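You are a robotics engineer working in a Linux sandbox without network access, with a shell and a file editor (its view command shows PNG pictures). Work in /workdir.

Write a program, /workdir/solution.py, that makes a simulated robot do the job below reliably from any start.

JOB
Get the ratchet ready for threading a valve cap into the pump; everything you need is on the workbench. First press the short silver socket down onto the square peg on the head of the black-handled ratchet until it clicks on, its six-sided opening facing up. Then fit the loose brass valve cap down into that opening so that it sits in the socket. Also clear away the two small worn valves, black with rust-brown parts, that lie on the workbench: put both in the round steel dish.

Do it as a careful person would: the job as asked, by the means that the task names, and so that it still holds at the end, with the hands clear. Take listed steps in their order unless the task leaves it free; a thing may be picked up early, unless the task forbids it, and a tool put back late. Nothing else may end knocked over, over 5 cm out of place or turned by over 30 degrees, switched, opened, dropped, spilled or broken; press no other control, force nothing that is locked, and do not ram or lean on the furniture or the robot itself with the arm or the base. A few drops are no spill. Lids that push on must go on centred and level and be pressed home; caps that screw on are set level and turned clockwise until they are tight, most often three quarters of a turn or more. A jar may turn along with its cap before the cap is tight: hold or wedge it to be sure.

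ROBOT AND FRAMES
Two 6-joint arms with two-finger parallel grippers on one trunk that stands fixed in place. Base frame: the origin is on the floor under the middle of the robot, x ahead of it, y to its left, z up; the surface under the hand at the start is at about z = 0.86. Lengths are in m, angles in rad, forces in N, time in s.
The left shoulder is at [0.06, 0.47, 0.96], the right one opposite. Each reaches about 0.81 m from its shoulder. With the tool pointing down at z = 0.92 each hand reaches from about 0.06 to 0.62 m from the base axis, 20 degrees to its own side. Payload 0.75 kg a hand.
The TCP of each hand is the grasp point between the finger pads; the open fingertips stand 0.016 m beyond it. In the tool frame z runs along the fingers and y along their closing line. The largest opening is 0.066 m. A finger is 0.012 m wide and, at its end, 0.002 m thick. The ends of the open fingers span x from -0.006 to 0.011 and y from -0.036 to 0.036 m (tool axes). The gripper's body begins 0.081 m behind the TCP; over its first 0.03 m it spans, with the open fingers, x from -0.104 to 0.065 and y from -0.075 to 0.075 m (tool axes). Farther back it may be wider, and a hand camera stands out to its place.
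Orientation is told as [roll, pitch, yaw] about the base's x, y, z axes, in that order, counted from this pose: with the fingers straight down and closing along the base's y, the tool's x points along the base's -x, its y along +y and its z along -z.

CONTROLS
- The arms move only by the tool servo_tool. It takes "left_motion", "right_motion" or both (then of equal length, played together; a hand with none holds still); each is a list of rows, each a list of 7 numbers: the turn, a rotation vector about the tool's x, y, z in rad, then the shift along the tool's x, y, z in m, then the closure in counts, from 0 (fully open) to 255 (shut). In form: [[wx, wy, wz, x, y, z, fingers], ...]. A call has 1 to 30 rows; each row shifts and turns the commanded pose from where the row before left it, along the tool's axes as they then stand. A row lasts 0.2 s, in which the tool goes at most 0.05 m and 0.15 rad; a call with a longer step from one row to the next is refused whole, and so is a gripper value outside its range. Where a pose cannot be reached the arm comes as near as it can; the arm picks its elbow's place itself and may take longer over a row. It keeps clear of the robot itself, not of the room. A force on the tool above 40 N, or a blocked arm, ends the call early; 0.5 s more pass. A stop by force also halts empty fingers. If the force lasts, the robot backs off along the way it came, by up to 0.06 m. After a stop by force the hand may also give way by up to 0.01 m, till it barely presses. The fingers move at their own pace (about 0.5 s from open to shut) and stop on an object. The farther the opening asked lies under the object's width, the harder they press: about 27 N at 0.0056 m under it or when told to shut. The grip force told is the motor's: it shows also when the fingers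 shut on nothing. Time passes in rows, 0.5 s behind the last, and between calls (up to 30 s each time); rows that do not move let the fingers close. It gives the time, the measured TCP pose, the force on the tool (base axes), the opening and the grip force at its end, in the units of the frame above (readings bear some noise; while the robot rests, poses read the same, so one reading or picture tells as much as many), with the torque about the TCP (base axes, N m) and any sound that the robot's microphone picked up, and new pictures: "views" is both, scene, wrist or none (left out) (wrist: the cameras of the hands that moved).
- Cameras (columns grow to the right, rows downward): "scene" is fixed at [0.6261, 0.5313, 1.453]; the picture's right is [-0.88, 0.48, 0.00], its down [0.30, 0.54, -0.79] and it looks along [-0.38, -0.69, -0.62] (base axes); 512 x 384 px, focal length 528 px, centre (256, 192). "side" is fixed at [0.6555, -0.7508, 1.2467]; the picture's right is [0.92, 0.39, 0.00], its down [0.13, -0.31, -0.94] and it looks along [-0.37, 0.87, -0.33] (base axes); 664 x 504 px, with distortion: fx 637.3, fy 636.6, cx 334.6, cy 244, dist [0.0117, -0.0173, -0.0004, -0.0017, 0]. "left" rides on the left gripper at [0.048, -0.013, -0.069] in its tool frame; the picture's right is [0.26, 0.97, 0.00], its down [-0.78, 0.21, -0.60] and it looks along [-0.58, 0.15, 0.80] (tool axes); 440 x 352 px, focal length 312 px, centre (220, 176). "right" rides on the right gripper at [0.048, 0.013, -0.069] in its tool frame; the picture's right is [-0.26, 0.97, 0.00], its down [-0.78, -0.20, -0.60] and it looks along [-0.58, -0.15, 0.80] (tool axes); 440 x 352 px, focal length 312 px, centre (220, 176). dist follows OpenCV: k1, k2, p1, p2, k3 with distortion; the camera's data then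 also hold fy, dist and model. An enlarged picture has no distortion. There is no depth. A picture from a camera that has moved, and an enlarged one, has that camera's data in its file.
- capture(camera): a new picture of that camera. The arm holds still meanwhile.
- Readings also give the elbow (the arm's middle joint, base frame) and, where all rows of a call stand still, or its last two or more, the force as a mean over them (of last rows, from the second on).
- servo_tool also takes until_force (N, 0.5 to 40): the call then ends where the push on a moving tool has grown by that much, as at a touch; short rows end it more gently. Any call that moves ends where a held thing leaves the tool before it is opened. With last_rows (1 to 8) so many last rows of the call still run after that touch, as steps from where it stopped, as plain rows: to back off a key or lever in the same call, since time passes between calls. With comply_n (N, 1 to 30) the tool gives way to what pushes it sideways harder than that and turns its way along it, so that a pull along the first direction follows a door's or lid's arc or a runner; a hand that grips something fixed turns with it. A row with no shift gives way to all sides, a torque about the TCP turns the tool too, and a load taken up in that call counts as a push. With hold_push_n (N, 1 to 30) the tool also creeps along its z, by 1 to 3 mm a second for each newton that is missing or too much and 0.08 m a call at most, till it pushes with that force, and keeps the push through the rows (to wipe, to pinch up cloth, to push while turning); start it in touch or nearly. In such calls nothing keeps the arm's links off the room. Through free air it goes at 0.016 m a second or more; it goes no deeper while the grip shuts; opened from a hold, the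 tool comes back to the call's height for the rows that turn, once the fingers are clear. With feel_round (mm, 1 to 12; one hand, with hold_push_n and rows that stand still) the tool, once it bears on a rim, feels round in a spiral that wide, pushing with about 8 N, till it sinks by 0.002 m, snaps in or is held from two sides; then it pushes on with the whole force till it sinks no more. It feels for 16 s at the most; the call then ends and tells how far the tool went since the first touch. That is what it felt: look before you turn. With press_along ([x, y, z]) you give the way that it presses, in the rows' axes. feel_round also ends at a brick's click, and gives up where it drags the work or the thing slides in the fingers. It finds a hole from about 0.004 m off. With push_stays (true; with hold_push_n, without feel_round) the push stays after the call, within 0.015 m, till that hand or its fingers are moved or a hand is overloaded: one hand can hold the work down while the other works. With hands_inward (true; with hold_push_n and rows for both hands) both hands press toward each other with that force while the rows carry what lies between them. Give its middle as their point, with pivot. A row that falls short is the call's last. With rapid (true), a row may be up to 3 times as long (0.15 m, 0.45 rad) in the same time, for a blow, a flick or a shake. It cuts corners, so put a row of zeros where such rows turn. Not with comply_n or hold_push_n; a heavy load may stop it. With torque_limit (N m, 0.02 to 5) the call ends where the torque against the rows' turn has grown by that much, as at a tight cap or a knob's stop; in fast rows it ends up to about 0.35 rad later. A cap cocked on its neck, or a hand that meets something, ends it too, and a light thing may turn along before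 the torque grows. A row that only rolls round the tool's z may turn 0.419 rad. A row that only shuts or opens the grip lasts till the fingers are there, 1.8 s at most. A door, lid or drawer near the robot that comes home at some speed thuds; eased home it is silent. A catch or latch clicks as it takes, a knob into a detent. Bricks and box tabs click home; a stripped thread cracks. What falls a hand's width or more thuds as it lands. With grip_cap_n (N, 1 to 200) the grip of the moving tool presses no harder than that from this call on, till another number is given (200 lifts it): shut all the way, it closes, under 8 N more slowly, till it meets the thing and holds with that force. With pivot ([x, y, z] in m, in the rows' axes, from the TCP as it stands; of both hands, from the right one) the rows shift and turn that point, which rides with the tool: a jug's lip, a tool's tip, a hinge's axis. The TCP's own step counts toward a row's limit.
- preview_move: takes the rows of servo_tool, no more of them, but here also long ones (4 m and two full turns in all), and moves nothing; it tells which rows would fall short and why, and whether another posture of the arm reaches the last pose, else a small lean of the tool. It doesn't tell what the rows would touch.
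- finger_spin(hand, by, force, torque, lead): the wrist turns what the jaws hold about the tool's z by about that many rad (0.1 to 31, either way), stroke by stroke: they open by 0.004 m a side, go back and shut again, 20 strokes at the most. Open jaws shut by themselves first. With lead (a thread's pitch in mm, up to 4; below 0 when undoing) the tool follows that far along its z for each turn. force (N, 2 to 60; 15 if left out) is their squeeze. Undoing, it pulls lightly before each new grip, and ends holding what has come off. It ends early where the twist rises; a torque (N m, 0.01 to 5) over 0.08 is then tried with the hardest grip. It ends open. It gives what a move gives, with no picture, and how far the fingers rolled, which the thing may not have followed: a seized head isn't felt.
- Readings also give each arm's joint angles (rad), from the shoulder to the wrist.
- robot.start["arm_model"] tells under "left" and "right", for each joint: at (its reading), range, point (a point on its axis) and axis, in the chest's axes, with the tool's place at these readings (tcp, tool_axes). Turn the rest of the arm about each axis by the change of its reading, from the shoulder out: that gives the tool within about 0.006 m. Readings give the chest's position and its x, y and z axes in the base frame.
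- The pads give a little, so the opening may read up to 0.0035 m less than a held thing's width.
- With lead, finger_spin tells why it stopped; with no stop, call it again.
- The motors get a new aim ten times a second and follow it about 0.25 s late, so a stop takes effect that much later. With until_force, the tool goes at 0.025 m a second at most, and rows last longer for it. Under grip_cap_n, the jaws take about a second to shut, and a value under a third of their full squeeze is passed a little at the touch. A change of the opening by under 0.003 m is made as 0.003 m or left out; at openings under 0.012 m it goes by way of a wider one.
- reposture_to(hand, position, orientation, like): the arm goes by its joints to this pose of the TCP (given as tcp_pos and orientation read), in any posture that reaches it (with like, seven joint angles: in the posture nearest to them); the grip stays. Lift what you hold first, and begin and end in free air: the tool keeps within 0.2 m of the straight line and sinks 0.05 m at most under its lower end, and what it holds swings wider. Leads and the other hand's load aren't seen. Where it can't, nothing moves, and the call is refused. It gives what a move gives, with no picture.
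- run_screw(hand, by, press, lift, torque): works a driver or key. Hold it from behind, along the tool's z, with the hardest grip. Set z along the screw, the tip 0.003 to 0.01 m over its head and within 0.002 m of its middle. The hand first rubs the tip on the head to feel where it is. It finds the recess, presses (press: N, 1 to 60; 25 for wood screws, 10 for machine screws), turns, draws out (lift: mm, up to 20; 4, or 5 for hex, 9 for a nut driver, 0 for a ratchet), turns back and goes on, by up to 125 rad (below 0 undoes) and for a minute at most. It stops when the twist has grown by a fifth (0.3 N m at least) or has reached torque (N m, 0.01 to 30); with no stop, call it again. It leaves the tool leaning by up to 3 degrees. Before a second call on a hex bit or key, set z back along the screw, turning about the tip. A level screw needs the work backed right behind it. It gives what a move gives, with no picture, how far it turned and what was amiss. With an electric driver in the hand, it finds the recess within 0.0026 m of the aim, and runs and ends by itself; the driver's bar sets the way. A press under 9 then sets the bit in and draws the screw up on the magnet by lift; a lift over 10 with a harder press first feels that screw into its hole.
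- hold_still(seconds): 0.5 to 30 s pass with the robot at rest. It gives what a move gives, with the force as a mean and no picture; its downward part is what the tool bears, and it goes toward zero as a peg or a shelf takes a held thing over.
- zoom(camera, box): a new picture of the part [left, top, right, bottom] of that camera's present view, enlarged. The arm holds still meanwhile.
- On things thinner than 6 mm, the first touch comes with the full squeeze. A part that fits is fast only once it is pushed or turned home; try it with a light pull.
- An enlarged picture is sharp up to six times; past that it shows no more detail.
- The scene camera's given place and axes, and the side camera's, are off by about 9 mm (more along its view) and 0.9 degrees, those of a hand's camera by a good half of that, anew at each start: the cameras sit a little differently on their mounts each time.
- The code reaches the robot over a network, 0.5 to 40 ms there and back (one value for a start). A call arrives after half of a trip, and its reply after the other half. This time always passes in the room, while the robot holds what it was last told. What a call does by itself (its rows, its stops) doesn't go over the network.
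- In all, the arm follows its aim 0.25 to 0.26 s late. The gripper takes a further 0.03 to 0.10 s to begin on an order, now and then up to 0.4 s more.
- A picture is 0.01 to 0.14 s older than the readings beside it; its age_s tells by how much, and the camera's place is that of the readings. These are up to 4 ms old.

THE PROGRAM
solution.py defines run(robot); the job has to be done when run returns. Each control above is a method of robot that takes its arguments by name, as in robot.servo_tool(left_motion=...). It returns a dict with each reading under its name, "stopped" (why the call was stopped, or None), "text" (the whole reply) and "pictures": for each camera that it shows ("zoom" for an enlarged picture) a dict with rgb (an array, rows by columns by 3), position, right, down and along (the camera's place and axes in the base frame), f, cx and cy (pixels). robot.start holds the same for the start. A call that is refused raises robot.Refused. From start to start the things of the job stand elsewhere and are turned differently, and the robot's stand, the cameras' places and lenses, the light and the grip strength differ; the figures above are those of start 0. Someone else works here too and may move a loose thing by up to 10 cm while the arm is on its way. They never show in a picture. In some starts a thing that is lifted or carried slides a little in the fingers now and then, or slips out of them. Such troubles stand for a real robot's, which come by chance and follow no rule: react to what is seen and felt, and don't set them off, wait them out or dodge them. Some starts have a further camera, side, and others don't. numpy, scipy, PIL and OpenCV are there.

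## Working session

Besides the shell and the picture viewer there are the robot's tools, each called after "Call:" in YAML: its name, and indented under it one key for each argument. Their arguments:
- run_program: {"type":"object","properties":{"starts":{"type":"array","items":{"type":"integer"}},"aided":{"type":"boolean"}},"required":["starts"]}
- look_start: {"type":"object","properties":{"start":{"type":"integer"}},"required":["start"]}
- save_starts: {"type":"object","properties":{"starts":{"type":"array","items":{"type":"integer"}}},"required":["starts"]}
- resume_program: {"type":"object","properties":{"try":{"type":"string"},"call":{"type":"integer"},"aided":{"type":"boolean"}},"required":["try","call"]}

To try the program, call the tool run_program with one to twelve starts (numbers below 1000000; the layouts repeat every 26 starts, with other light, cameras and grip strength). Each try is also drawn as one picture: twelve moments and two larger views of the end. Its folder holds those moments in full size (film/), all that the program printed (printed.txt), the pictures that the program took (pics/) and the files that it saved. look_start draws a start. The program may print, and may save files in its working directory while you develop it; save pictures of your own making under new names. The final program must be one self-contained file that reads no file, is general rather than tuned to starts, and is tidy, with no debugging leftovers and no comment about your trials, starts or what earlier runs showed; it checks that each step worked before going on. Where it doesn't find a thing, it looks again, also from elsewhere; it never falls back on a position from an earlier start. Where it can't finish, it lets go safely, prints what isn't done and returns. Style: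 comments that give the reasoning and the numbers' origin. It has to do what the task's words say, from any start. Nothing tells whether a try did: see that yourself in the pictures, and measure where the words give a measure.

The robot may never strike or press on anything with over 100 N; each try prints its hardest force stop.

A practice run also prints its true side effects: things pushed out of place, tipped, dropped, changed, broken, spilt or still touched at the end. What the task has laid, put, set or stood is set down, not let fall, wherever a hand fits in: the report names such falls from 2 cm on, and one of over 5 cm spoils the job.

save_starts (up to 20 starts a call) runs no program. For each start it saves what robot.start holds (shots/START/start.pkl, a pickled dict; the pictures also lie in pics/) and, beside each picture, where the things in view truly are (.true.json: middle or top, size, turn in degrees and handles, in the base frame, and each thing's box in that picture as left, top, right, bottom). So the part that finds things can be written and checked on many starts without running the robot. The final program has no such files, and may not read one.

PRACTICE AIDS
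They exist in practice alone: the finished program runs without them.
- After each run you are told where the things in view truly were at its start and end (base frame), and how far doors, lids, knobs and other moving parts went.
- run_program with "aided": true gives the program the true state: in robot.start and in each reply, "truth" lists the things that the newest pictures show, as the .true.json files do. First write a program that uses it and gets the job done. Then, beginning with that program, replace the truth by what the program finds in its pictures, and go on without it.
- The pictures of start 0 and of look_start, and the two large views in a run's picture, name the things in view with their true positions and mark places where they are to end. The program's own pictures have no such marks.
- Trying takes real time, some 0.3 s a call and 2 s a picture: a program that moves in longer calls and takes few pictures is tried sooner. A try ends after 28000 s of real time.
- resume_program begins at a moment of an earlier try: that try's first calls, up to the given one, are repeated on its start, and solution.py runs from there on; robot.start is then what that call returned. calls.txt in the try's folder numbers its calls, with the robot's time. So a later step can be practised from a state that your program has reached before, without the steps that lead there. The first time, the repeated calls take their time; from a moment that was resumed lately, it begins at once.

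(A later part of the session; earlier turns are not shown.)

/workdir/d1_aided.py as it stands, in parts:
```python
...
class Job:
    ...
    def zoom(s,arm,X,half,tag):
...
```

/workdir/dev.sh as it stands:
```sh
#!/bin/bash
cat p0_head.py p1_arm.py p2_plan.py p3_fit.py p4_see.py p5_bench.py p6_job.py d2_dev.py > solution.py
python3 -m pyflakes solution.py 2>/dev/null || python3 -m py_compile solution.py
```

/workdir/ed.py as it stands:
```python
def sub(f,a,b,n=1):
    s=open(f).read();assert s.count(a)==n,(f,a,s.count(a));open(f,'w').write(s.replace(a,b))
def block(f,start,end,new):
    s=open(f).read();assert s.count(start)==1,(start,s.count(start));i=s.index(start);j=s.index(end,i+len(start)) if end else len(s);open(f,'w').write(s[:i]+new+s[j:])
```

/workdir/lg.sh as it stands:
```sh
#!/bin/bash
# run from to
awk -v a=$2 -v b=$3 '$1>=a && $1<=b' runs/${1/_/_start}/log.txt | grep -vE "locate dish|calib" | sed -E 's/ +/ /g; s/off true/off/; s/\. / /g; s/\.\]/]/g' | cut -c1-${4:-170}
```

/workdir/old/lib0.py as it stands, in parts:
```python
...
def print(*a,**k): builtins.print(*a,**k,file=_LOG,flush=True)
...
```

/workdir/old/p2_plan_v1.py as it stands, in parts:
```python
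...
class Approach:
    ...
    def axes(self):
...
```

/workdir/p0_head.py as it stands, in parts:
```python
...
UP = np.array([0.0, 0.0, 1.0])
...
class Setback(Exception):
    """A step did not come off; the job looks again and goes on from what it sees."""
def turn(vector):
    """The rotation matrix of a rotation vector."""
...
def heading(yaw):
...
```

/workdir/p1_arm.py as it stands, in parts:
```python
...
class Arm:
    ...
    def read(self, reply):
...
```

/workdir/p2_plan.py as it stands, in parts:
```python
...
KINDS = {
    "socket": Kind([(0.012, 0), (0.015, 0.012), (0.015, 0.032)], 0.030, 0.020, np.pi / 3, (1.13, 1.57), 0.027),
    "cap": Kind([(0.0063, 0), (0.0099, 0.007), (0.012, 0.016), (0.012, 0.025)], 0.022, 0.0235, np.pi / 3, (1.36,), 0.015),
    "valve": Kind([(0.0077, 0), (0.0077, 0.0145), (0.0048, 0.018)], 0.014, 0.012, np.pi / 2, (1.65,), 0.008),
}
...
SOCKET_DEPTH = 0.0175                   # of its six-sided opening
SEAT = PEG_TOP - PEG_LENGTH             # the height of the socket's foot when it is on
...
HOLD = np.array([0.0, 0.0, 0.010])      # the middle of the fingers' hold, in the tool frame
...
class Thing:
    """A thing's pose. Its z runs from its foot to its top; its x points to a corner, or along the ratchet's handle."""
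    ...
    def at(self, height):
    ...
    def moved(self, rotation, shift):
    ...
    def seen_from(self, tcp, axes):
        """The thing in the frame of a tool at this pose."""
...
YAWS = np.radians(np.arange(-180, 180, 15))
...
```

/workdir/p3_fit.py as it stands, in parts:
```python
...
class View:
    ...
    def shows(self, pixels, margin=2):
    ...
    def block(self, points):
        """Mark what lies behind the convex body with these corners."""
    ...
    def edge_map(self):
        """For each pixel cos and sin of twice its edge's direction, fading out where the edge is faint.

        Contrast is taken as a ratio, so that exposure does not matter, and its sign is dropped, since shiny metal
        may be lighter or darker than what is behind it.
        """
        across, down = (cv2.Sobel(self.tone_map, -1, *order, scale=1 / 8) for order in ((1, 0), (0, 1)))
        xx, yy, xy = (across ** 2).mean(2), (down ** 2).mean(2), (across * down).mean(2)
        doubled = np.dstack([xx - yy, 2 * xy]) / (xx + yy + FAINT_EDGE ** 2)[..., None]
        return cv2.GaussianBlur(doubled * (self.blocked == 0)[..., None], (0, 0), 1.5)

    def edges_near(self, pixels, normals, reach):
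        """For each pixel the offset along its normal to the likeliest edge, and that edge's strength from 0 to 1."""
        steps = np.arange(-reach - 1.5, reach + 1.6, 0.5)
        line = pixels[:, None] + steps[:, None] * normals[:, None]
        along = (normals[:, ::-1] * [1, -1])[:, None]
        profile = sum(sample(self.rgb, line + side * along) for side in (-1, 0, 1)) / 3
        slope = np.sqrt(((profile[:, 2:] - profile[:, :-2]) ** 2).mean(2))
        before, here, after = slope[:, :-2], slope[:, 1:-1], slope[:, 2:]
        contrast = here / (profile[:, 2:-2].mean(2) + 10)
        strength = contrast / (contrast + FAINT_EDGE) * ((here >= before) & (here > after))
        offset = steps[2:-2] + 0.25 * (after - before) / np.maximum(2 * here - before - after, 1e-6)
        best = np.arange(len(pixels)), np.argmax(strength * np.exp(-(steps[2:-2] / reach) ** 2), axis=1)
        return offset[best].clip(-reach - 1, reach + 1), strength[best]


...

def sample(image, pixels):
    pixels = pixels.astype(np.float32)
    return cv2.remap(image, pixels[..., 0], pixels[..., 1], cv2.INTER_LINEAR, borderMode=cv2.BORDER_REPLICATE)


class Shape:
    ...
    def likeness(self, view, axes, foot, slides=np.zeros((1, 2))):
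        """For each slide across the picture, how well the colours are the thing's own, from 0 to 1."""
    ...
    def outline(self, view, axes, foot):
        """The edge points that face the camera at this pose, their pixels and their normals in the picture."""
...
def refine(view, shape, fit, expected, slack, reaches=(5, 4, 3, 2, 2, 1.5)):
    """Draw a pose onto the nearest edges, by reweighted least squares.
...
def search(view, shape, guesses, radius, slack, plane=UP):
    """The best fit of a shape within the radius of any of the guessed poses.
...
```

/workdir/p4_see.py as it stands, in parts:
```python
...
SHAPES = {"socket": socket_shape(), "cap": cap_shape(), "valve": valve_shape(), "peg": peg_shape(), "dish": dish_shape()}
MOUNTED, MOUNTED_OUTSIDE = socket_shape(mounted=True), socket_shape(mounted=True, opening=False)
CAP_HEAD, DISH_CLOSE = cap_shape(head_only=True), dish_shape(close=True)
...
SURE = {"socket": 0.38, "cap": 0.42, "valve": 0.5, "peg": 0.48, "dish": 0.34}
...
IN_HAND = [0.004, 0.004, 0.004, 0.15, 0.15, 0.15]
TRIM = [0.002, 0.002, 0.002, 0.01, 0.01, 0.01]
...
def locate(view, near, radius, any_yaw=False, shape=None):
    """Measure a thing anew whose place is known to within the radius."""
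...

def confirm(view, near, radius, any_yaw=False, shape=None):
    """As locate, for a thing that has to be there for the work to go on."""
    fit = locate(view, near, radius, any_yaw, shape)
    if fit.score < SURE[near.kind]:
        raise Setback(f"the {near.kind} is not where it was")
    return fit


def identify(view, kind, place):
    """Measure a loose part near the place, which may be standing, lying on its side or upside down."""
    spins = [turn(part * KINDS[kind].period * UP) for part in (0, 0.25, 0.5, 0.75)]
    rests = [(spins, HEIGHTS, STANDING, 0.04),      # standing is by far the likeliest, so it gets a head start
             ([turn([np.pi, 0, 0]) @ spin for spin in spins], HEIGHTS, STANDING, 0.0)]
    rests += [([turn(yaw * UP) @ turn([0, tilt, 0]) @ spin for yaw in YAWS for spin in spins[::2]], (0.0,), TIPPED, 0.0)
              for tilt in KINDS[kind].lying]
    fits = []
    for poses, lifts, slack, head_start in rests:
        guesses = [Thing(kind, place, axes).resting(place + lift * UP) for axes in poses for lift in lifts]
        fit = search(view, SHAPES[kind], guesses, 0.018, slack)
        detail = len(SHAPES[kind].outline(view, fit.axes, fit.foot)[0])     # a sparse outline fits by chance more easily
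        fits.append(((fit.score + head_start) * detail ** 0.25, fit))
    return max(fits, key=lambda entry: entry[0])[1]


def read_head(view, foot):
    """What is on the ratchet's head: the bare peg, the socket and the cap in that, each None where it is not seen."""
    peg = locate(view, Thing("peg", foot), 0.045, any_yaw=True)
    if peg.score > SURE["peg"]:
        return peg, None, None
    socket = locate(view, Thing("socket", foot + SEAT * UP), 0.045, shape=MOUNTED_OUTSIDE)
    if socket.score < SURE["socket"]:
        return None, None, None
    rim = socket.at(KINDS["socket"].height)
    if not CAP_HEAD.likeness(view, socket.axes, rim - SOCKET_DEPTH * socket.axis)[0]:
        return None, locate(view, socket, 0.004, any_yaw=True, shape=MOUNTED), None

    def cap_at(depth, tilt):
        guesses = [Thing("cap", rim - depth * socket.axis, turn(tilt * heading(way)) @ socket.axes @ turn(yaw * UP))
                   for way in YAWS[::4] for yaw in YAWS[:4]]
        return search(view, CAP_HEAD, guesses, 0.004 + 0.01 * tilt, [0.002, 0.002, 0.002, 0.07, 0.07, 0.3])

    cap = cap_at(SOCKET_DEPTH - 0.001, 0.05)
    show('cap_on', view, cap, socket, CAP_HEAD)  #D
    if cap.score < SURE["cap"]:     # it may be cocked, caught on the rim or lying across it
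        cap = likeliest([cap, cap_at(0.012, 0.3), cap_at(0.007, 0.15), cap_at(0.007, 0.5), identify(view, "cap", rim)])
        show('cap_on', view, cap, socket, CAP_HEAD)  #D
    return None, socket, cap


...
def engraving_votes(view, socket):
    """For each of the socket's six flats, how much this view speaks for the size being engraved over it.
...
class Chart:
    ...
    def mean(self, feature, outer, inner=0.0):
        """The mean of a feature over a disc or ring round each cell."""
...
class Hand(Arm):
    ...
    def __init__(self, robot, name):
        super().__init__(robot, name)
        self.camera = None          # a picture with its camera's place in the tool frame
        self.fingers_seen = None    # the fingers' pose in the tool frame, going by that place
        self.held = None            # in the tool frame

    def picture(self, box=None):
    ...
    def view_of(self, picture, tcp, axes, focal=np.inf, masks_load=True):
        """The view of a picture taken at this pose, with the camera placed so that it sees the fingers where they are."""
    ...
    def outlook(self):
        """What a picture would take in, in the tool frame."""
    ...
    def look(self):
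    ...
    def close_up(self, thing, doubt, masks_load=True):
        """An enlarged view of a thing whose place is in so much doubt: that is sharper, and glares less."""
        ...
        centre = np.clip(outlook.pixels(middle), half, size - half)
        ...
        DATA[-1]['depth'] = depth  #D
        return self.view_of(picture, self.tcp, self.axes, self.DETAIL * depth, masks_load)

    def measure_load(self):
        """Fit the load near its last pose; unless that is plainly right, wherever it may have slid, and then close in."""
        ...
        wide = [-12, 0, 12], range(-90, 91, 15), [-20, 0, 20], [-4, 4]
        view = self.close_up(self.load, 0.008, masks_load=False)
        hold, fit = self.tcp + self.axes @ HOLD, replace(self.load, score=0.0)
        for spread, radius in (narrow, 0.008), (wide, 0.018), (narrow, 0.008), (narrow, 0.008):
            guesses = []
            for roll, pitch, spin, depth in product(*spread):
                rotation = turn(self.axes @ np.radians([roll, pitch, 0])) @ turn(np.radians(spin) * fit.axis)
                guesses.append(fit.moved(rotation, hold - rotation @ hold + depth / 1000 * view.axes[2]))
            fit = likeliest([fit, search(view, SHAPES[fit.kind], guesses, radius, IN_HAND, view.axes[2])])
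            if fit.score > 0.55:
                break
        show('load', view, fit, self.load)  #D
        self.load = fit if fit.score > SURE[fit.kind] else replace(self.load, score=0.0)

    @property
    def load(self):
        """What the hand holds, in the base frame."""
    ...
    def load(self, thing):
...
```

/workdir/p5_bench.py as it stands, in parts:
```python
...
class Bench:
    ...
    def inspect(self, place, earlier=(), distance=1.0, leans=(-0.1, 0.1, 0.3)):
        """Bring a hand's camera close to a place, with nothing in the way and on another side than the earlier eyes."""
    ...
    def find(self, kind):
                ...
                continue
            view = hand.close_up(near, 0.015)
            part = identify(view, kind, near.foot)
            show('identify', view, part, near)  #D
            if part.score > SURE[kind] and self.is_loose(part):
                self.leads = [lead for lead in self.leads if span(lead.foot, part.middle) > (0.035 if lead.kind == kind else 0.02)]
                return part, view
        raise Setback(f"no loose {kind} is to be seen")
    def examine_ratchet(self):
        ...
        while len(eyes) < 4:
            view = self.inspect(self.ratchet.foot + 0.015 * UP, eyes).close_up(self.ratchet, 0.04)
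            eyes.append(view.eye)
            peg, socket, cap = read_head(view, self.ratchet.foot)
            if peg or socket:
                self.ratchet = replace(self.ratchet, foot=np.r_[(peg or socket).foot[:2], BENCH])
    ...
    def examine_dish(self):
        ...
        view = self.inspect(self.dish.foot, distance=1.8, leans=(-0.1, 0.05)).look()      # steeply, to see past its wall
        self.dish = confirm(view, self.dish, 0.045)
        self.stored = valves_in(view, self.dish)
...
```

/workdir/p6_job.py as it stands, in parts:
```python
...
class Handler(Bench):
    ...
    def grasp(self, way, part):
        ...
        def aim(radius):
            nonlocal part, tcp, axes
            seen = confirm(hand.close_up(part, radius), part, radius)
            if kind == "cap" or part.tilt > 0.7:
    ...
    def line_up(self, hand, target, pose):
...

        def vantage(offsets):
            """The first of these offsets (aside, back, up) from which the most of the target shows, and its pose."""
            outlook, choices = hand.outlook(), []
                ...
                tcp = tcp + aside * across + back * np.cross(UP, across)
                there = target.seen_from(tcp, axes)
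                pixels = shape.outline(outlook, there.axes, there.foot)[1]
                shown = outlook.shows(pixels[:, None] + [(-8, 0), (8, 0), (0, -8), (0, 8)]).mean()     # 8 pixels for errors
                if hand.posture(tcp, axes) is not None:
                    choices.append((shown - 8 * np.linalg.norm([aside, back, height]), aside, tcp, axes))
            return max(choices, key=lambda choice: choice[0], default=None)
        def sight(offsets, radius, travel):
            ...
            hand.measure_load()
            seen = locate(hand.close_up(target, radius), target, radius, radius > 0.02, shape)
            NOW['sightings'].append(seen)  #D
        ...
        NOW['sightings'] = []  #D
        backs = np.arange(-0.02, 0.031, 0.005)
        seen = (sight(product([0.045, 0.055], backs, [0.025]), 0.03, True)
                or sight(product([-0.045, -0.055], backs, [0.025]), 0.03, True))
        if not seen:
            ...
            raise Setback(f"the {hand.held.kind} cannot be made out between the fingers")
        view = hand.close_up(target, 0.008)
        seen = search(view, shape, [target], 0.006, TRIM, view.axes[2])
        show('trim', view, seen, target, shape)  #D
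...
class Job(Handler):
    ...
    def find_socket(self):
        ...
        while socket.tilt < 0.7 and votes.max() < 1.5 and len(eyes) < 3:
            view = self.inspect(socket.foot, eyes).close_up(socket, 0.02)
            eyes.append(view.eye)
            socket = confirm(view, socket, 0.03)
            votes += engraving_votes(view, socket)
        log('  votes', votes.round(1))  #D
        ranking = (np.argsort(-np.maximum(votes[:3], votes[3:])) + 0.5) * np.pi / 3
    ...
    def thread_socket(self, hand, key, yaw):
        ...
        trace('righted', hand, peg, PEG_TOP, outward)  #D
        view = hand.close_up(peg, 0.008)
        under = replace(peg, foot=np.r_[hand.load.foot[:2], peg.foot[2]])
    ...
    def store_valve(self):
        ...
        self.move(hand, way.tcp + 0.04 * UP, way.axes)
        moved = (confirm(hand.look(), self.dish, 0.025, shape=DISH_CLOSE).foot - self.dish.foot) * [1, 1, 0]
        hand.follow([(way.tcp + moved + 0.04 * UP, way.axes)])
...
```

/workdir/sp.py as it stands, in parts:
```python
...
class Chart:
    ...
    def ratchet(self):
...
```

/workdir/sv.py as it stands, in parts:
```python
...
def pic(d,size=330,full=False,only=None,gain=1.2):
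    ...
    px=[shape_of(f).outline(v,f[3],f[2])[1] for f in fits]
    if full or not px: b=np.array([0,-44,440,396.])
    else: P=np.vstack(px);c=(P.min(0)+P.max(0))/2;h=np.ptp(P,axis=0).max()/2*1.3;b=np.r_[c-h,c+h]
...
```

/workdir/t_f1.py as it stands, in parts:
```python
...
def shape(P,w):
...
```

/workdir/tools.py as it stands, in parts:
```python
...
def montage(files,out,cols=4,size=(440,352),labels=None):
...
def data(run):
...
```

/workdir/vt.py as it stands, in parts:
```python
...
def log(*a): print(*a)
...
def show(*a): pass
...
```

```bash
cd /workdir && python3 rs.py 038; ./lg.sh 038_16 0 235 175 | grep -vE "inspect|notice|move \["
```

```text
038_start9 T0 T1 S 191:the socket is not where it was a 262:stopped in row 5 (right hand): the held thing left the tool a S V a V 535 END cpu 47
038_start16 T0 148:the cap is not where it was a S 261:the socket is not where it was a S 336:the socket is not where it was a S 417:the socket is not where it was a S 513:the socket is not where it was a S 590:the socket is not where it was a S 672:the socket is not where it was a V V 777 END cpu 67
 26 survey ratchet(321,-1,0 t0 y84 s0.64) dish(435,-209,5 t2 y0 s0.88) valve(308,-46,0 t0 y0 s1.00) valve(368,30,0 t0 y0 s1.00) valve(316,-65,0 t0 y0 s1.00) valve(312,-79,0 t0
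 31 #6 locate peg(312,3,2 t0 y9 s0.73) d [-9.6 4.8 2.5] | off [ 2 12 2] tilt None
 38 #8 identify socket(446,38,-4 t3 y-3 s0.40) d [ 1 1.2 -4.5] | off [ 3 -6 -4] tilt 0
 47 #9 locate socket(444,54,0 t4 y-2 s0.42) d [-1.9 16.1 4.5] | off [ 1 10 0] tilt 0
 57 #10 locate socket(444,51,-7 t2 y-3 s0.40) d [ 0.2 -3.1 -7.5] | off [ 2 8 -8] tilt 0
 57 votes [-2.6 -6.2 -4.4 -4 -3.6 -1 ]
 57 fetch socket(444,51,-7 t2 y-3 s0.40) direct [left yaw -45 lean 22 cost 0.4] detour [left yaw -45 lean 22 cost 4.2]
 64 #11 locate socket(445,38,-3 t5 y-3 s0.52) d [ 0.6 -12.9 4.3] | off [ 2 -6 -3] tilt 0
 66 #12 locate socket(447,39,-2 t6 y-4 s0.51) d [2.1 1.4 1.5] | off [ 4 -5 -2] tilt 0
 71 #13 locate socket(443,37,-2 t6 y-4 s0.59) d [-3.3 -2.9 -0.5] | off [ 0 -8 -2] tilt 0
 75 opening 0.0283
 78 #14 load socket(440,32,11 t3 y10 s0.65) d [-2.1 -4.2 1.7] | off [ 1 -7 -2] tilt 6
 78 thread 0 [left yaw -106 lean 24 cost 0.7]
 78 vantage [47.4 2.5 25 ] 0.57
 87 #15 load socket(354,9,60 t20 y-52 s0.64) d [-0.1 1 -0 ] | off [-8 -8 -6] tilt 18
 87 #16 locate peg(307,-2,-8 t2 y-13 s0.18) d [ -5.3 -5.2 -10.4] | off [-4 6 -8] tilt None
 87 vantage [-40.6 21.9 25 ] 0.58
 90 #17 load socket(268,28,59 t20 y-52 s0.68) d [ 0.3 0 -0.2] | off [-7 -8 -5] tilt 17
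 90 #18 locate peg(304,-17,-3 t3 y1 s0.62) d [ -8 -20.5 -5.9] | off [-7 -9 -4] tilt None
 90 vantage [18.2 -8.3 12 ] 0.81
 93 #19 load socket(317,-20,42 t20 y-53 s0.63) d [-0.2 0.1 0 ] | off [-8 -8 -5] tilt 17
 93 #20 locate peg(308,-11,-5 t5 y-0 s0.69) d [ 3.9 6.1 -2 ] | off [-4 -4 -6] tilt None
 93 vantage [-18.2 8.3 12 ] 0.81
 96 #21 load socket(283,-5,41 t20 y-53 s0.63) d [-0.3 0.2 0 ] | off [-8 -8 -5] tilt 17
 96 #22 locate peg(305,-14,-1 t6 y-0 s0.72) d [1.6 3.3 2 ] | off [-7 -7 -2] tilt None
 96 vantage [-2.2 -4.5 16 ] 0.77
 98 #23 load socket(298,-13,45 t20 y-54 s0.63) d [ 0.3 -0.3 -0.1] | off [-8 -8 -5] tilt 17
 98 #24 locate peg(308,-12,-3 t6 y0 s0.76) d [1.4 0.6 0.7] | off [-5 -5 -3] tilt None
 101 #25 load socket(300,-9,42 t22 y-63 s0.56) d [-0.3 -0.1 0.1] | off [-7 -8 -6] tilt 19
 101 #26 trim peg(307,-12,-4 t6 y-0 s0.75) d [ 0.4 0.6 -0.5] | off [-5 -5 -4] tilt None
 105 hover -4.1 0.5 5.4 | true -5 3 5 tilt 19 yaw 2 ERR peg (5.8 -11.6 4.3) (-0.4 2.0 -1.1) (0.1 -3.6 1.5) (1.0 0.0 -2.8) (0.6 -1.8 -0.7) (-0.1 -2.7 -1.2) final (0.6 -2.4 -0.1
 109 touch -7.5 -0.2 -1.1 | true -7 2 -1 tilt 20 yaw 2
 112 slid 1.8 -1.8 -0.9 | true 0 -1 -1 tilt 19 yaw 2
 117 #27 load socket(310,-13,21 t7 y-60 s0.64) d [0.2 0.8 0.2] | off [-3 -4 -7] tilt 2
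 117 righted 3.8 2.9 -7.5 | true 0 -0 -4 tilt 2 yaw 0
 117 #28 under peg(312,-10,-6 t5 y-0 s0.23) d [ 2.8 2.4 -2.5] | off [-1 -3 -7] tilt None
 118 press [310.1 -10 903 ] [-8.1 14 -0.2] False
 119 press [310.1 -10.3 902.4] [-8.5 14.2 4.1] False
 120 press [310 -10.3 902 ] [ 5.5 -4.8 14.9] False
 120 press [309.7 -10.1 901.2] [ 7.3 -7.3 18 ] False
 121 press [309.6 -10 900.8] [ 4.5 -4.2 17.8] False
 122 press [309.2 -9.7 899.1] [-4.8 10.2 14.1] False
 123 press [309.4 -9.6 898.3] [ 4.7 -4 21.7] False
 123 HEARD heard: snap
 123 press [309.4 -9.6 895.4] [ 2.8 0.3 22.6] True
 135 #29 locate peg(306,-4,8 t0 y41 s0.20) d [-0.6 8 8.4] | off [-4 5 8] tilt None
 135 #29 locate socket(311,2,27 t3 y1 s0.61) d [ 3.8 13.7 4.6] | off [ 0 10 5] tilt 0
 135 #29 locate socket(311,1,27 t2 y12 s0.53) d [-0.3 -0.5 0.6] | off [-0 10 5] tilt 0
 143 #31 identify cap(401,226,-2 t5 y34 s0.62) d [-10 6.2 -1.7] | off [ 1 -1 -2] tilt 0
 143 fetch cap(401,226,-2 t5 y34 s0.62) direct [left yaw -26 lean 15 cost 0.2] detour [left yaw -26 lean 22 cost 4.8]
 148 #32 locate cap(373,208,-9 t5 y36 s0.00) d [-27.5 -18.1 -6.9] | off [ 19 -80 -6] tilt 78
 148 SETBACK the cap is not where it was
 174 survey ratchet(320,-6,0 t0 y90 s0.26) dish(435,-209,5 t2 y0 s0.87) valve(307,-47,0 t0 y0 s1.00) valve(367,29,0 t0 y0 s1.00) valve(311,-79,0 t0 y0 s1.00) valve(367,12,0 t0
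 179 #39 locate peg(308,-3,6 t0 y41 s0.13) d [-11.5 3.3 6.1] | off [-2 6 6] tilt None
 179 #39 locate socket(311,1,26 t2 y-0 s0.59) d [-8.4 7.4 4.4] | off [ 1 10 4] tilt 0
 179 #39 locate socket(311,1,26 t2 y12 s0.49) d [-0 -0.1 0.1] | off [ 1 10 4] tilt 0
 186 #41 identify cap(364,278,6 t76 y-178 s0.59) d [ 10.8 -16.4 6.3] | off [ 4 1 -1] tilt 78
 186 fetch cap(364,278,6 t76 y-178 s0.59) direct None detour [left yaw -61 lean 38 cost 5.0]
 194 #42 locate cap(348,274,-2 t74 y178 s0.55) d [-15.5 -3.9 -8 ] | off [-12 -3 -8] tilt 78
 196 #43 locate cap(348,271,-1 t75 y179 s0.59) d [-0.5 -3.4 0.9] | off [-12 -6 -8] tilt 78
 201 #44 locate cap(349,264,1 t74 y176 s0.51) d [ 1.9 -7 1.7] | off [ -9 -13 -6] tilt 78
 205 opening 0.0241
 207 #45 load cap(349,266,11 t75 y177 s0.62) d [0.5 2.4 1.3] | off [ -9 -10 -5] tilt 78
 207 aside [left yaw -30 lean -34 cost 3.3] cap(331,300,0 t4 y176 s0.62)
 216 #46 load cap(334,299,19 t6 y176 s0.65) d [-0.1 -0.9 0.5] | off [ 7 2 -2] tilt 6
 231 #48 identify cap(325,312,-6 t3 y-4 s0.57) d [-3.7 -6.7 -6.4] | off [-2 15 -7] tilt 0
 231 fetch cap(325,312,-6 t3 y-4 s0.57) direct [left yaw -4 lean 15 cost 0.3] detour [left yaw -4 lean 15 cost 14.5]
```

```bash
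cd /workdir && ./lg.sh 038_16 235 262 150 | grep -vE "inspect|notice"; python3 - <<'EOF'
import re
s=open('/workdir/sv.py').read()
s=s.replace("if full or not px: b=np.array([0,-44,440,396.])","if full or not px or 'depth' in d: b=np.array([0,-44,440,396.])")
open('/workdir/sv.py','w').write(s)
EOF
python3 sv.py 038_16 8 10 13 14 16 20 25 26 28 29 30 32 53 55 038_9 14 28
```

```text
 240 #49 locate cap(335,298,3 t5 y-6 s0.62) d [ 9.4 -14.3 9.4] | off [7 1 2] tilt 0
 242 #50 locate cap(337,299,4 t5 y-6 s0.59) d [2.5 1.5 0.6] | off [9 2 3] tilt 0
 247 #51 locate cap(334,296,2 t4 y-6 s0.61) d [-3.5 -3.2 -2 ] | off [ 6 -1 1] tilt 0
 250 opening 0.0213
 252 #52 load cap(333,295,14 t4 y-6 s0.61) d [ 0.7 -1.9 0.6] | off [ 7 -1 2] tilt 1
 252 seat [left yaw -48 lean 13 cost 0.1]
 252 vantage [17 48.6 25 ] 0.49
 252 move [115.3, 121.3]
 257 #53 load cap(327,52,80 t2 y-49 s0.58) d [ 0.1 0.5 -0.3] | off [ 5 -4 -1] tilt 4
 257 #54 locate socket(314,-6,19 t2 y12 s0.33) d [ 2.2 -6.8 -7 ] | off [ 3 3 -3] tilt 0
 257 vantage [-36.8 -26.4 25 ] 0.59
 257 move [115.5, 121.5]
 261 #55 load cap(274,-22,82 t1 y-48 s0.57) d [-0.5 -0.1 -0.4] | off [ 4 -5 -0] tilt 3
 261 #56 locate socket(325,-16,21 t3 y43 s0.28) d [ 14.1 -17.1 -5.9] | off [15 -8 -2] tilt 0
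 261 SETBACK the socket is not where it was
 262 aside [left yaw -60 lean 15 cost 0.7] cap(431,80,0 t3 y-60 s0.57)
 262 move [114.7, 120.7, 120.7]
```

View /workdir/m.png

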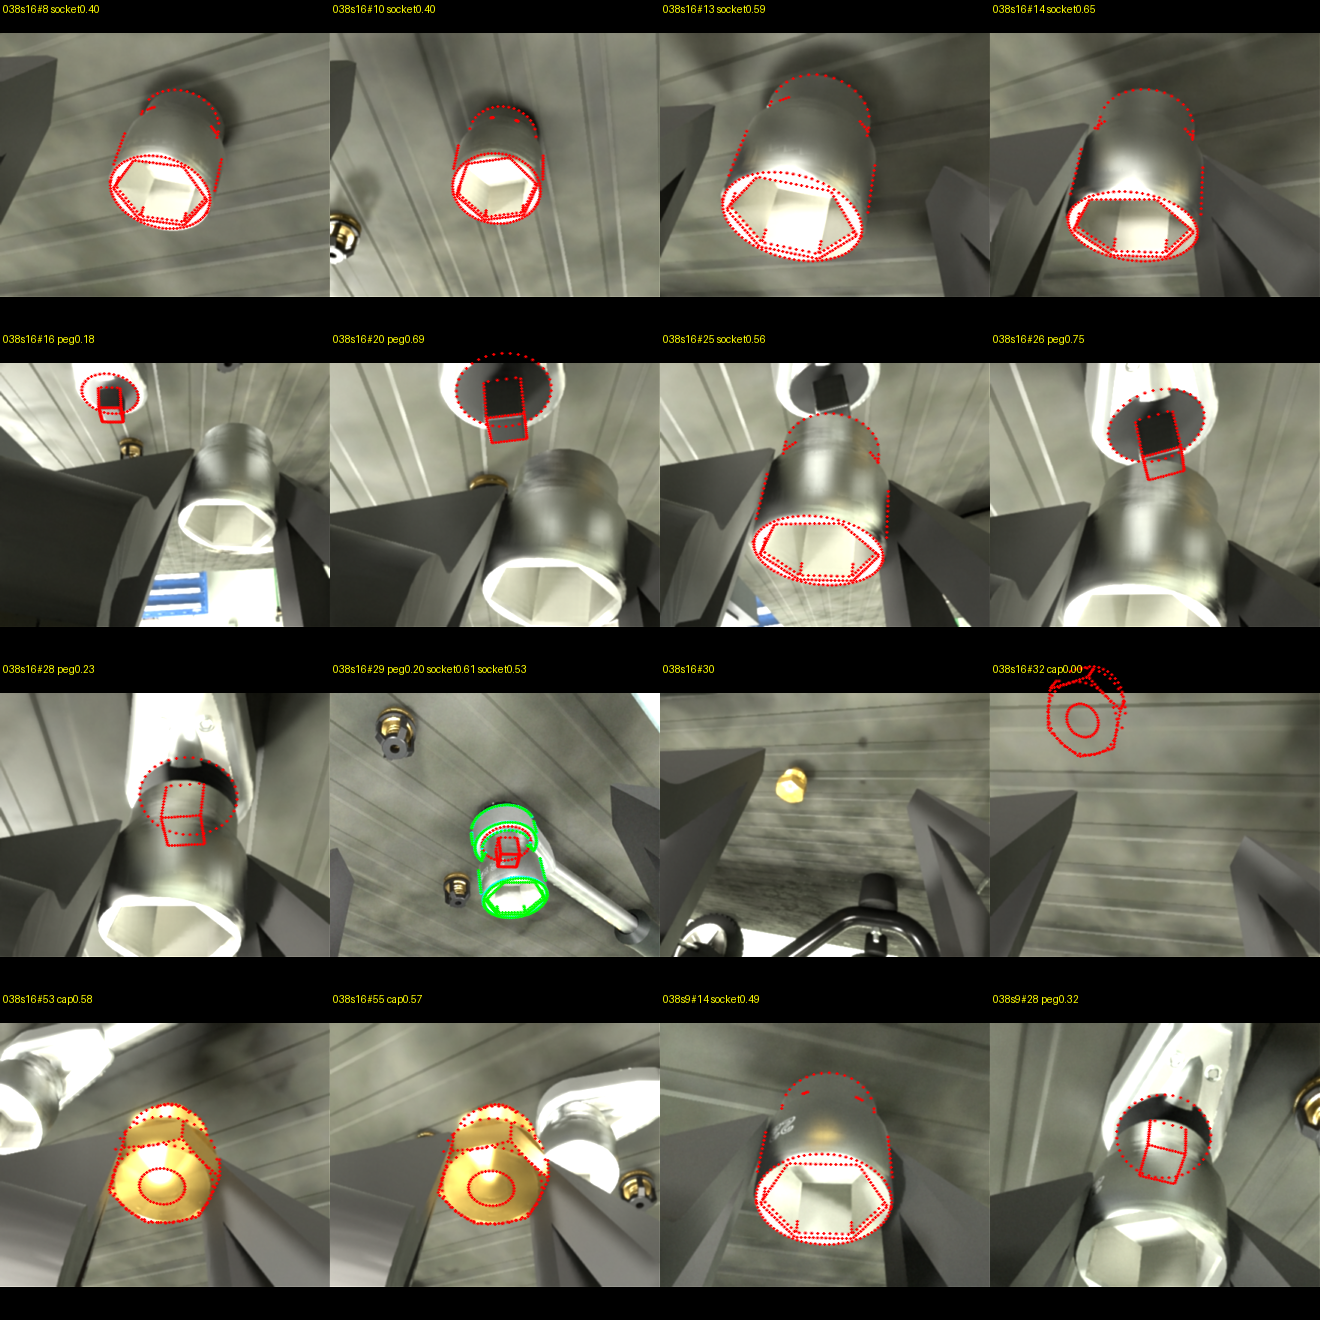

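```bash
cd /workdir && cat > t_exp.py <<'EOF'
exec(open('vt.py').read())
for run in ('038_start16','038_start9'):
    D=data(run)
    for arm in ('left','right'):
      for z in (False,True):
        L=[d['pic']['rgb'].astype(float) for d in D if d['arm']==arm and ('depth' in d)==z]
        if L:
            f=lambda g:'%.0f±%.0f'%(np.mean([g(x) for x in L]),np.std([g(x) for x in L]))
            print(run,arm,'zoom' if z else 'wide',len(L),'mean',f(np.mean),'median',f(np.median),'lin',f(lambda x:255*((x/255)**2.2).mean()**(1/2.2)),'log',f(lambda x:np.exp(np.log(x+1).mean())),'centre',f(lambda x:x[88:264,110:330].mean()),'p95',f(lambda x:np.percentile(x,95)))
D=data('038_start16')
for i in (8,13,14,25,53,55,54,56): x=D[i]['pic']['rgb'];print(i,x.mean().round(),(x.min(2)>250).mean().round(3),x.max((0,1)))
EOF
python3 t_exp.py; grep -n "zoom" runs/038_start16/calls.txt | awk '$2>256 && $2<262'
```

```text
038_start16 left wide 29 mean 103±11 median 97±12 lin 116±11 log 94±11 centre 102±13 p95 221±44
038_start16 left zoom 86 mean 104±12 median 98±12 lin 115±13 log 96±12 centre 118±15 p95 202±45
038_start16 right wide 29 mean 90±6 median 76±8 lin 112±6 log 76±6 centre 96±12 p95 241±24
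038_start16 right zoom 16 mean 104±13 median 99±15 lin 112±12 log 99±14 centre 107±20 p95 178±39
038_start9 left wide 15 mean 103±10 median 97±13 lin 115±10 log 94±10 centre 105±15 p95 212±43
038_start9 left zoom 45 mean 97±10 median 92±12 lin 110±10 log 87±10 centre 109±15 p95 203±32
038_start9 right wide 19 mean 95±8 median 84±9 lin 114±8 log 82±9 centre 105±16 p95 237±18
038_start9 right zoom 40 mean 100±16 median 91±14 lin 110±19 log 93±15 centre 110±25 p95 185±50
8 101.0 0.021 [255 255 255]
13 92.0 0.025 [255 255 255]
14 81.0 0.01 [255 255 255]
25 110.0 0.023 [255 255 255]
53 107.0 0.052 [255 255 255]
55 117.0 0.055 [255 255 255]
54 116.0 0.039 [255 255 255]
56 114.0 0.058 [255 255 255]
212:212 257.4 s zoom
213:213 257.6 s zoom
216:216 260.8 s zoom
217:217 260.9 s zoom
```

```bash
cd /workdir && cat > solution.py <<'EOF'
import pickle, numpy as np
def run(robot):
    p=robot.capture(camera='left')['pictures']['left'];out=[p]
    g=cv2_blur(p['rgb']);
    c=np.array([325.,135.])
    m=(p['rgb'].min(2)>245);m[:100]=0;m[:,:280]=0;m[200:]=0
    c=np.argwhere(m).mean(0)[::-1]
    for h in (90,60,45,35,28,20,12):
        h=h*np.array([1.25,1]);cc=np.clip(c,h,[440,352]-h)
        r=robot.zoom(camera='left',box=[*(cc-h).tolist(),*(cc+h).tolist()]);out.append(r['pictures']['zoom'])
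    pickle.dump(out,open('z.pkl','wb'))
def cv2_blur(x): return x
EOF
```

```text
(no output)
```

Call:
resume_program:
  try: "038_start16"
  call: 217

```text
start 16: the program ran to its end; ended at 261 s after 8 calls; force stops 0; side effects: valve cap is still touched; picture: runs/039_start16/film.png
truly, at the start (base frame, m): ratchet wrench drive middle [0.31, -0.008, 0.887], turned to -0.0 degrees (shut 0.0, open 360.0); brass valve cap middle [0.399, 0.227, 0.873], turned 101.0 degrees; wrench socket middle [0.442, 0.043, 0.876], turned 62.0 degrees; worn valve middle [0.304, -0.082, 0.869], turned 170.0 degrees; steel parts dish middle [0.426, -0.219, 0.881], turned -5.0 degrees; worn valve middle [0.362, 0.006, 0.869], turned 140.0 degrees; ratchet wrench middle [0.31, 0.103, 0.874], turned -90.0 degrees; ratchet wrench reversing dial middle [0.31, -0.008, 0.863], turned to -0.0 degrees (shut 0.0, open 40.0); wheel middle [0.543, -0.134, 0.962], turned to -0.0 degrees (shut 0.0, open 360.0); off button middle [0.566, -0.162, 1.194], slid to -0.0 (shut 0.0, open 0.004); coupler sleeve middle [0.568, 0.168, 1.209], slid to -0.0 (shut 0.0, open 0.005); on button middle [0.566, -0.162, 1.214], slid to -0.0 (shut 0.0, open 0.004); brass blanking plug middle [0.635, 0.033, 1.208], turned 0.0 degrees; pressure knob middle [0.639, 0.168, 1.279], turned to 0.0 degrees (shut 0.0, open 330.0); flat screwdriver middle [0.502, 0.418, 0.87], turned 1.0 degrees
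truly, at the end (base frame, m): ratchet wrench drive middle [0.31, -0.009, 0.887], turned to 1.4 degrees (shut 0.0, open 360.0); brass valve cap middle [0.268, -0.018, 0.955], turned 17.0 degrees; wrench socket middle [0.31, -0.009, 0.898], turned 9.0 degrees; worn valve middle [0.304, -0.082, 0.869], turned 170.0 degrees; steel parts dish middle [0.426, -0.219, 0.881], turned -5.0 degrees; worn valve middle [0.362, 0.006, 0.869], turned 140.0 degrees; ratchet wrench reversing dial middle [0.31, -0.009, 0.863], turned to 0.2 degrees (shut 0.0, open 40.0); ratchet wrench middle [0.31, 0.102, 0.874], turned -90.0 degrees; wheel middle [0.543, -0.134, 0.962], turned to -0.0 degrees (shut 0.0, open 360.0); off button middle [0.566, -0.162, 1.194], slid to -0.0 (shut 0.0, open 0.004); on button middle [0.566, -0.162, 1.214], slid to -0.0 (shut 0.0, open 0.004); coupler sleeve middle [0.568, 0.168, 1.209], slid to -0.0 (shut 0.0, open 0.005); brass blanking plug middle [0.635, 0.033, 1.208], turned 0.0 degrees
truly, parts that move: ratchet wrench drive turns from 0 (shut) to 360 (open) degrees: -0 at the start, -0.1 to 1.4 on the way, 1.4 at the end; ratchet wrench reversing dial turns from 0 (shut) to 40 (open) degrees: -0 at the start, -0 to 0.2 on the way, 0.2 at the end; wheel turns from 0 (shut) to 360 (open) degrees: -0 at the start, -0 to -0 on the way, -0 at the end; off button slides from 0 (shut) to 4 (open) mm: -0 at the start, -0 to -0 on the way, -0 at the end; coupler sleeve slides from 0 (shut) to 5 (open) mm: -0 at the start, -0 to -0 on the way, -0 at the end; on button slides from 0 (shut) to 4 (open) mm: -0 at the start, -0 to -0 on the way, -0 at the end; pressure knob turns from 0 (shut) to 330 (open) degrees: 0 at the start, 0 to 0 on the way, 0 at the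 end; torque setting grip turns from 0 (shut) to 300 (open) degrees: 0 at the start, 0 to 0 on the way, 0 at the end
```

```bash
cd /workdir && python3 -c "
from tools import *
Z=pickle.load(open('runs/039_start16/z.pkl','rb'))
montage([z['rgb'] for z in Z],'m.png',4,(330,264),['%.1f mean %.0f'%(z['f']/312,z['rgb'].mean()) for z in Z])
p=Z[0]
for z in Z[1:]:
    s=z['f']/p['f'];M=np.float32([[s,0,z['cx']-s*p['cx']+(s-1)/2],[0,s,z['cy']-s*p['cy']+(s-1)/2]]);w=cv2.warpAffine(p['rgb'],M,(440,352)).mean(2);a=z['rgb'].mean(2)
    print(round(s,1),'wide mean',w.mean().round(),'zoom mean',a.mean().round(),[(lo,np.median(a[(w>lo-4)&(w<lo+4)]).round()) for lo in (40,80,120,160,200,230,245,252) if ((w>lo-4)&(w<lo+4)).sum()>50])
" | sed 's/np.float64//g'
```

```text
2.0 wide mean 111.0 zoom mean 101.0 [(40, (29.0)), (80, (71.0)), (120, (106.0)), (160, (151.0)), (200, (182.0)), (230, (219.0)), (245, (240.0)), (252, (255.0))]
2.9 wide mean 125.0 zoom mean 93.0 [(40, (15.0)), (80, (53.0)), (120, (79.0)), (160, (105.0)), (200, (136.0)), (230, (174.0)), (245, (203.0)), (252, (243.0))]
3.9 wide mean 129.0 zoom mean 88.0 [(40, (12.0)), (80, (47.0)), (120, (72.0)), (160, (102.0)), (200, (116.0)), (230, (159.0)), (245, (175.0)), (252, (216.0))]
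5.0 wide mean 136.0 zoom mean 102.0 [(40, (14.0)), (80, (52.0)), (120, (69.0)), (160, (107.0)), (200, (122.0)), (230, (180.0)), (245, (196.0)), (252, (236.0))]
6.3 wide mean 149.0 zoom mean 106.0 [(40, (12.0)), (80, (48.0)), (120, (60.0)), (160, (92.0)), (200, (104.0)), (230, (172.0)), (245, (185.0)), (252, (220.0))]
8.8 wide mean 186.0 zoom mean 157.0 [(80, (54.0)), (120, (71.0)), (160, (93.0)), (200, (111.0)), (230, (196.0)), (245, (214.0)), (252, (248.0))]
14.7 wide mean 239.0 zoom mean 178.0 [(80, (40.0)), (120, (72.0)), (160, (73.0)), (200, (88.0)), (230, (160.0)), (245, (170.0)), (252, (203.0))]
```

View /workdir/m.png

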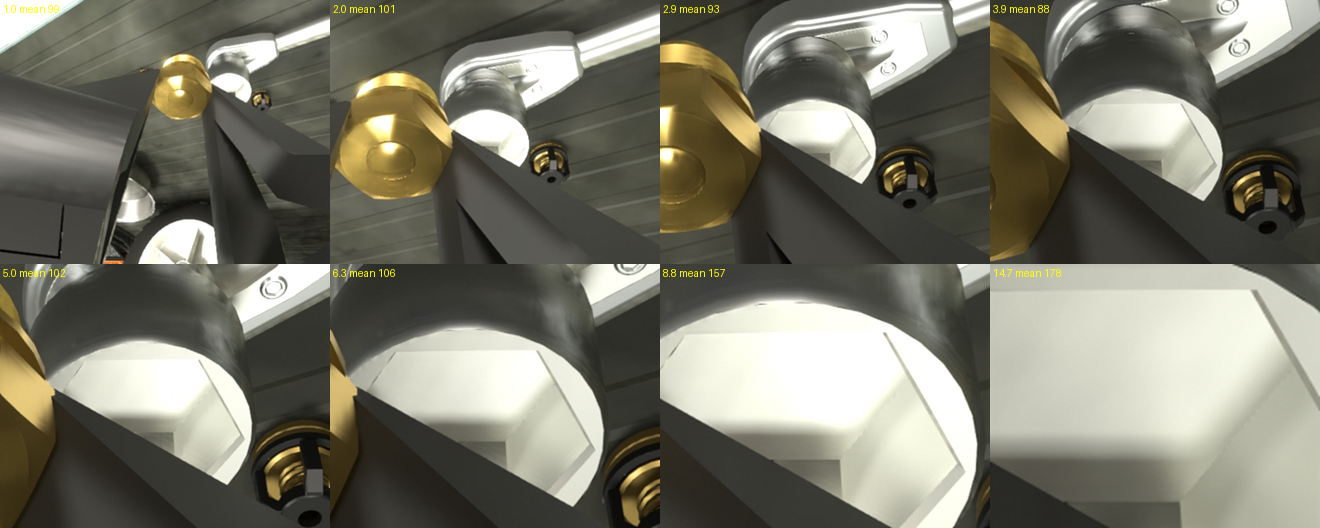

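```bash
cd /workdir && cat > e1.py <<'EOF'
from ed import *
block('p4_see.py','def confirm(view','def identify','''def confirmed(fit):
    """The fit of a thing that has to be there for the work to go on."""
    if fit.score < SURE[fit.kind]:
        raise Setback(f"the {fit.kind} is not where it was")
    return fit


''')
block('p4_see.py','def read_head(view','    def cap_at','''def read_head(hand, foot):
    """What is on the ratchet's head: the bare peg, the socket and the cap in that, each None where it is not seen."""
    peg = hand.sight(Thing("peg", foot), 0.04, any_yaw=True)
    if peg.score > SURE["peg"]:
        return peg, None, None
    socket = hand.sight(Thing("socket", foot + SEAT * UP), 0.04, shape=MOUNTED_OUTSIDE)
    if socket.score < SURE["socket"]:
        return None, None, None
    rim = socket.at(KINDS["socket"].height)
    if not CAP_HEAD.likeness(hand.view, socket.axes, rim - SOCKET_DEPTH * socket.axis)[0]:
        return None, locate(hand.view, socket, 0.004, any_yaw=True, shape=MOUNTED), None
    view = hand.close_up(replace(socket, foot=socket.at(0.015)), 0.008)

''')
sub('p4_see.py','''        return self.view_of(picture, self.tcp, self.axes, self.DETAIL * depth, masks_load)

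''','''        self.view = self.view_of(picture, self.tcp, self.axes, self.DETAIL * depth, masks_load)
        return self.view

    def sight(self, near, doubt, any_yaw=False, shape=None):
        """Measure a thing: first find it, then have it fill the picture, so that the exposure suits its glare."""
        if doubt > 0.006:
            near = locate(self.close_up(near, doubt), near, doubt, any_yaw, shape)
            if near.score < 0.15:
                return near
        return locate(self.close_up(near, 0.003), near, 0.006, any_yaw, shape)

''')
sub('p4_see.py','''        self.held = None            # in the tool frame
''','''        self.view = None            # the last close-up
        self.held = None            # in the tool frame
''')
block('p4_see.py','        view = self.close_up(self.load, 0.008, masks_load=False)','        show(\'load\'','''        hold, fit = self.tcp + self.axes @ HOLD, replace(self.load, score=0.0)
        for spread, doubt in (narrow, 0.003), (wide, 0.018), (narrow, 0.003), (narrow, 0.003):
            view, guesses = self.close_up(fit, doubt, masks_load=False), []
            for roll, pitch, spin, depth in product(*spread):
                rotation = turn(self.axes @ np.radians([roll, pitch, 0])) @ turn(np.radians(spin) * fit.axis)
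                guesses.append(fit.moved(rotation, hold - rotation @ hold + depth / 1000 * view.axes[2]))
            stay = refine(view, SHAPES[fit.kind], fit, fit, TRIM)
            other = search(view, SHAPES[fit.kind], guesses, max(doubt, 0.008), IN_HAND, view.axes[2])
            fit = other if other.score > stay.score + 0.03 else stay
            if fit.score > 0.5 and spread is narrow:
                break
            show('load?', view, fit, self.load)  #D
''')
sub('p5_bench.py','''            view = hand.close_up(near, 0.015)
            part = identify(view, kind, near.foot)
            show('identify', view, part, near)  #D
''','''            part = identify(hand.close_up(near, 0.015), kind, near.foot)
            show('identify', view, part, near)  #D
            part = hand.sight(part, 0.003, any_yaw=True)
''')
sub('p5_bench.py','return part, view','return part, hand.view')
sub('p5_bench.py','''            view = self.inspect(self.ratchet.foot + 0.015 * UP, eyes).close_up(self.ratchet, 0.04)
            eyes.append(view.eye)
            peg, socket, cap = read_head(view, self.ratchet.foot)
''','''            hand = self.inspect(self.ratchet.foot + 0.015 * UP, eyes)
            peg, socket, cap = read_head(hand, self.ratchet.foot)
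            eyes.append(hand.view.eye)
''')
sub('p5_bench.py','confirm(view, self.dish, 0.045)','confirmed(locate(view, self.dish, 0.045))')
sub('p6_job.py','confirm(hand.close_up(part, radius), part, radius)','confirmed(hand.sight(part, radius))')
sub('p6_job.py','''            view = self.inspect(socket.foot, eyes).close_up(socket, 0.02)
            eyes.append(view.eye)
            socket = confirm(view, socket, 0.03)
            votes += engraving_votes(view, socket)
''','''            hand = self.inspect(socket.foot, eyes)
            socket = confirmed(hand.sight(socket, 0.03))
            eyes.append(hand.view.eye)
            votes += engraving_votes(hand.view, socket)
''')
sub('p6_job.py','confirm(hand.look(), self.dish, 0.025, shape=DISH_CLOSE)','confirmed(locate(hand.look(), self.dish, 0.025, shape=DISH_CLOSE))')
sub('p6_job.py','locate(hand.close_up(target, radius), target, radius, radius > 0.02, shape)','hand.sight(target, radius, radius > 0.02, shape)')
sub('p6_job.py','def vantage(offsets):','def vantage(offsets, radius):')
sub('p6_job.py','vantage(offsets)\n','vantage(offsets, radius)\n')
sub('p6_job.py','''                there = target.seen_from(tcp, axes)
                pixels = shape.outline(outlook, there.axes, there.foot)[1]
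                shown = outlook.shows(pixels[:, None] + [(-8, 0), (8, 0), (0, -8), (0, 8)]).mean()     # 8 pixels for errors
''','''                ring = target.at(0.032 if target.kind == "socket" else 0.027) + (0.013 + radius / 2) * heading(YAWS)
                shown = outlook.shows(outlook.pixels((ring - tcp) @ axes)).mean()
''')
sub('p6_job.py','product([0.045, 0.055], backs','product([0.045, 0.06, 0.075], backs')
sub('p6_job.py','product([-0.045, -0.055], backs','product([-0.045, -0.06, -0.075], backs')
sub('p6_job.py','shown - 8 * np','shown - 6 * np')
sub('p6_job.py','backs = np.arange(-0.02, 0.031, 0.005)','backs = np.arange(-0.04, 0.031, 0.005)')
sub('p6_job.py','''        view = hand.close_up(target, 0.008)
        seen = search''','''        view = hand.close_up(target, 0.003)
        seen = search''')
sub('p6_job.py','hand.close_up(peg, 0.008)','hand.close_up(peg, 0.003)')
# edges: above mid-grey, steps count by their size
sub('p3_fit.py','''        across, down = (cv2.Sobel(self.tone_map, -1, *order, scale=1 / 8) for order in ((1, 0), (0, 1)))
''','''        across, down = (cv2.Sobel(self.rgb, -1, *order, scale=1 / 8) / yardstick(self.rgb) for order in ((1, 0), (0, 1)))
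''')
sub('p3_fit.py','contrast = here / (profile[:, 2:-2].mean(2) + 10)','contrast = here / yardstick(profile[:, 2:-2].mean(2))')
sub('p3_fit.py','''def sample(image''','''def yardstick(level):
    """What a step in brightness is measured against: the level itself, but less near white, which the camera squeezes."""
    return np.minimum(np.minimum(level + 10, KNEE[0]), KNEE[1] - level)


KNEE = [140, 320]


def sample(image''')
EOF
python3 e1.py && ./dev.sh && python3 -c "import solution"
```

```text
(no output)
```

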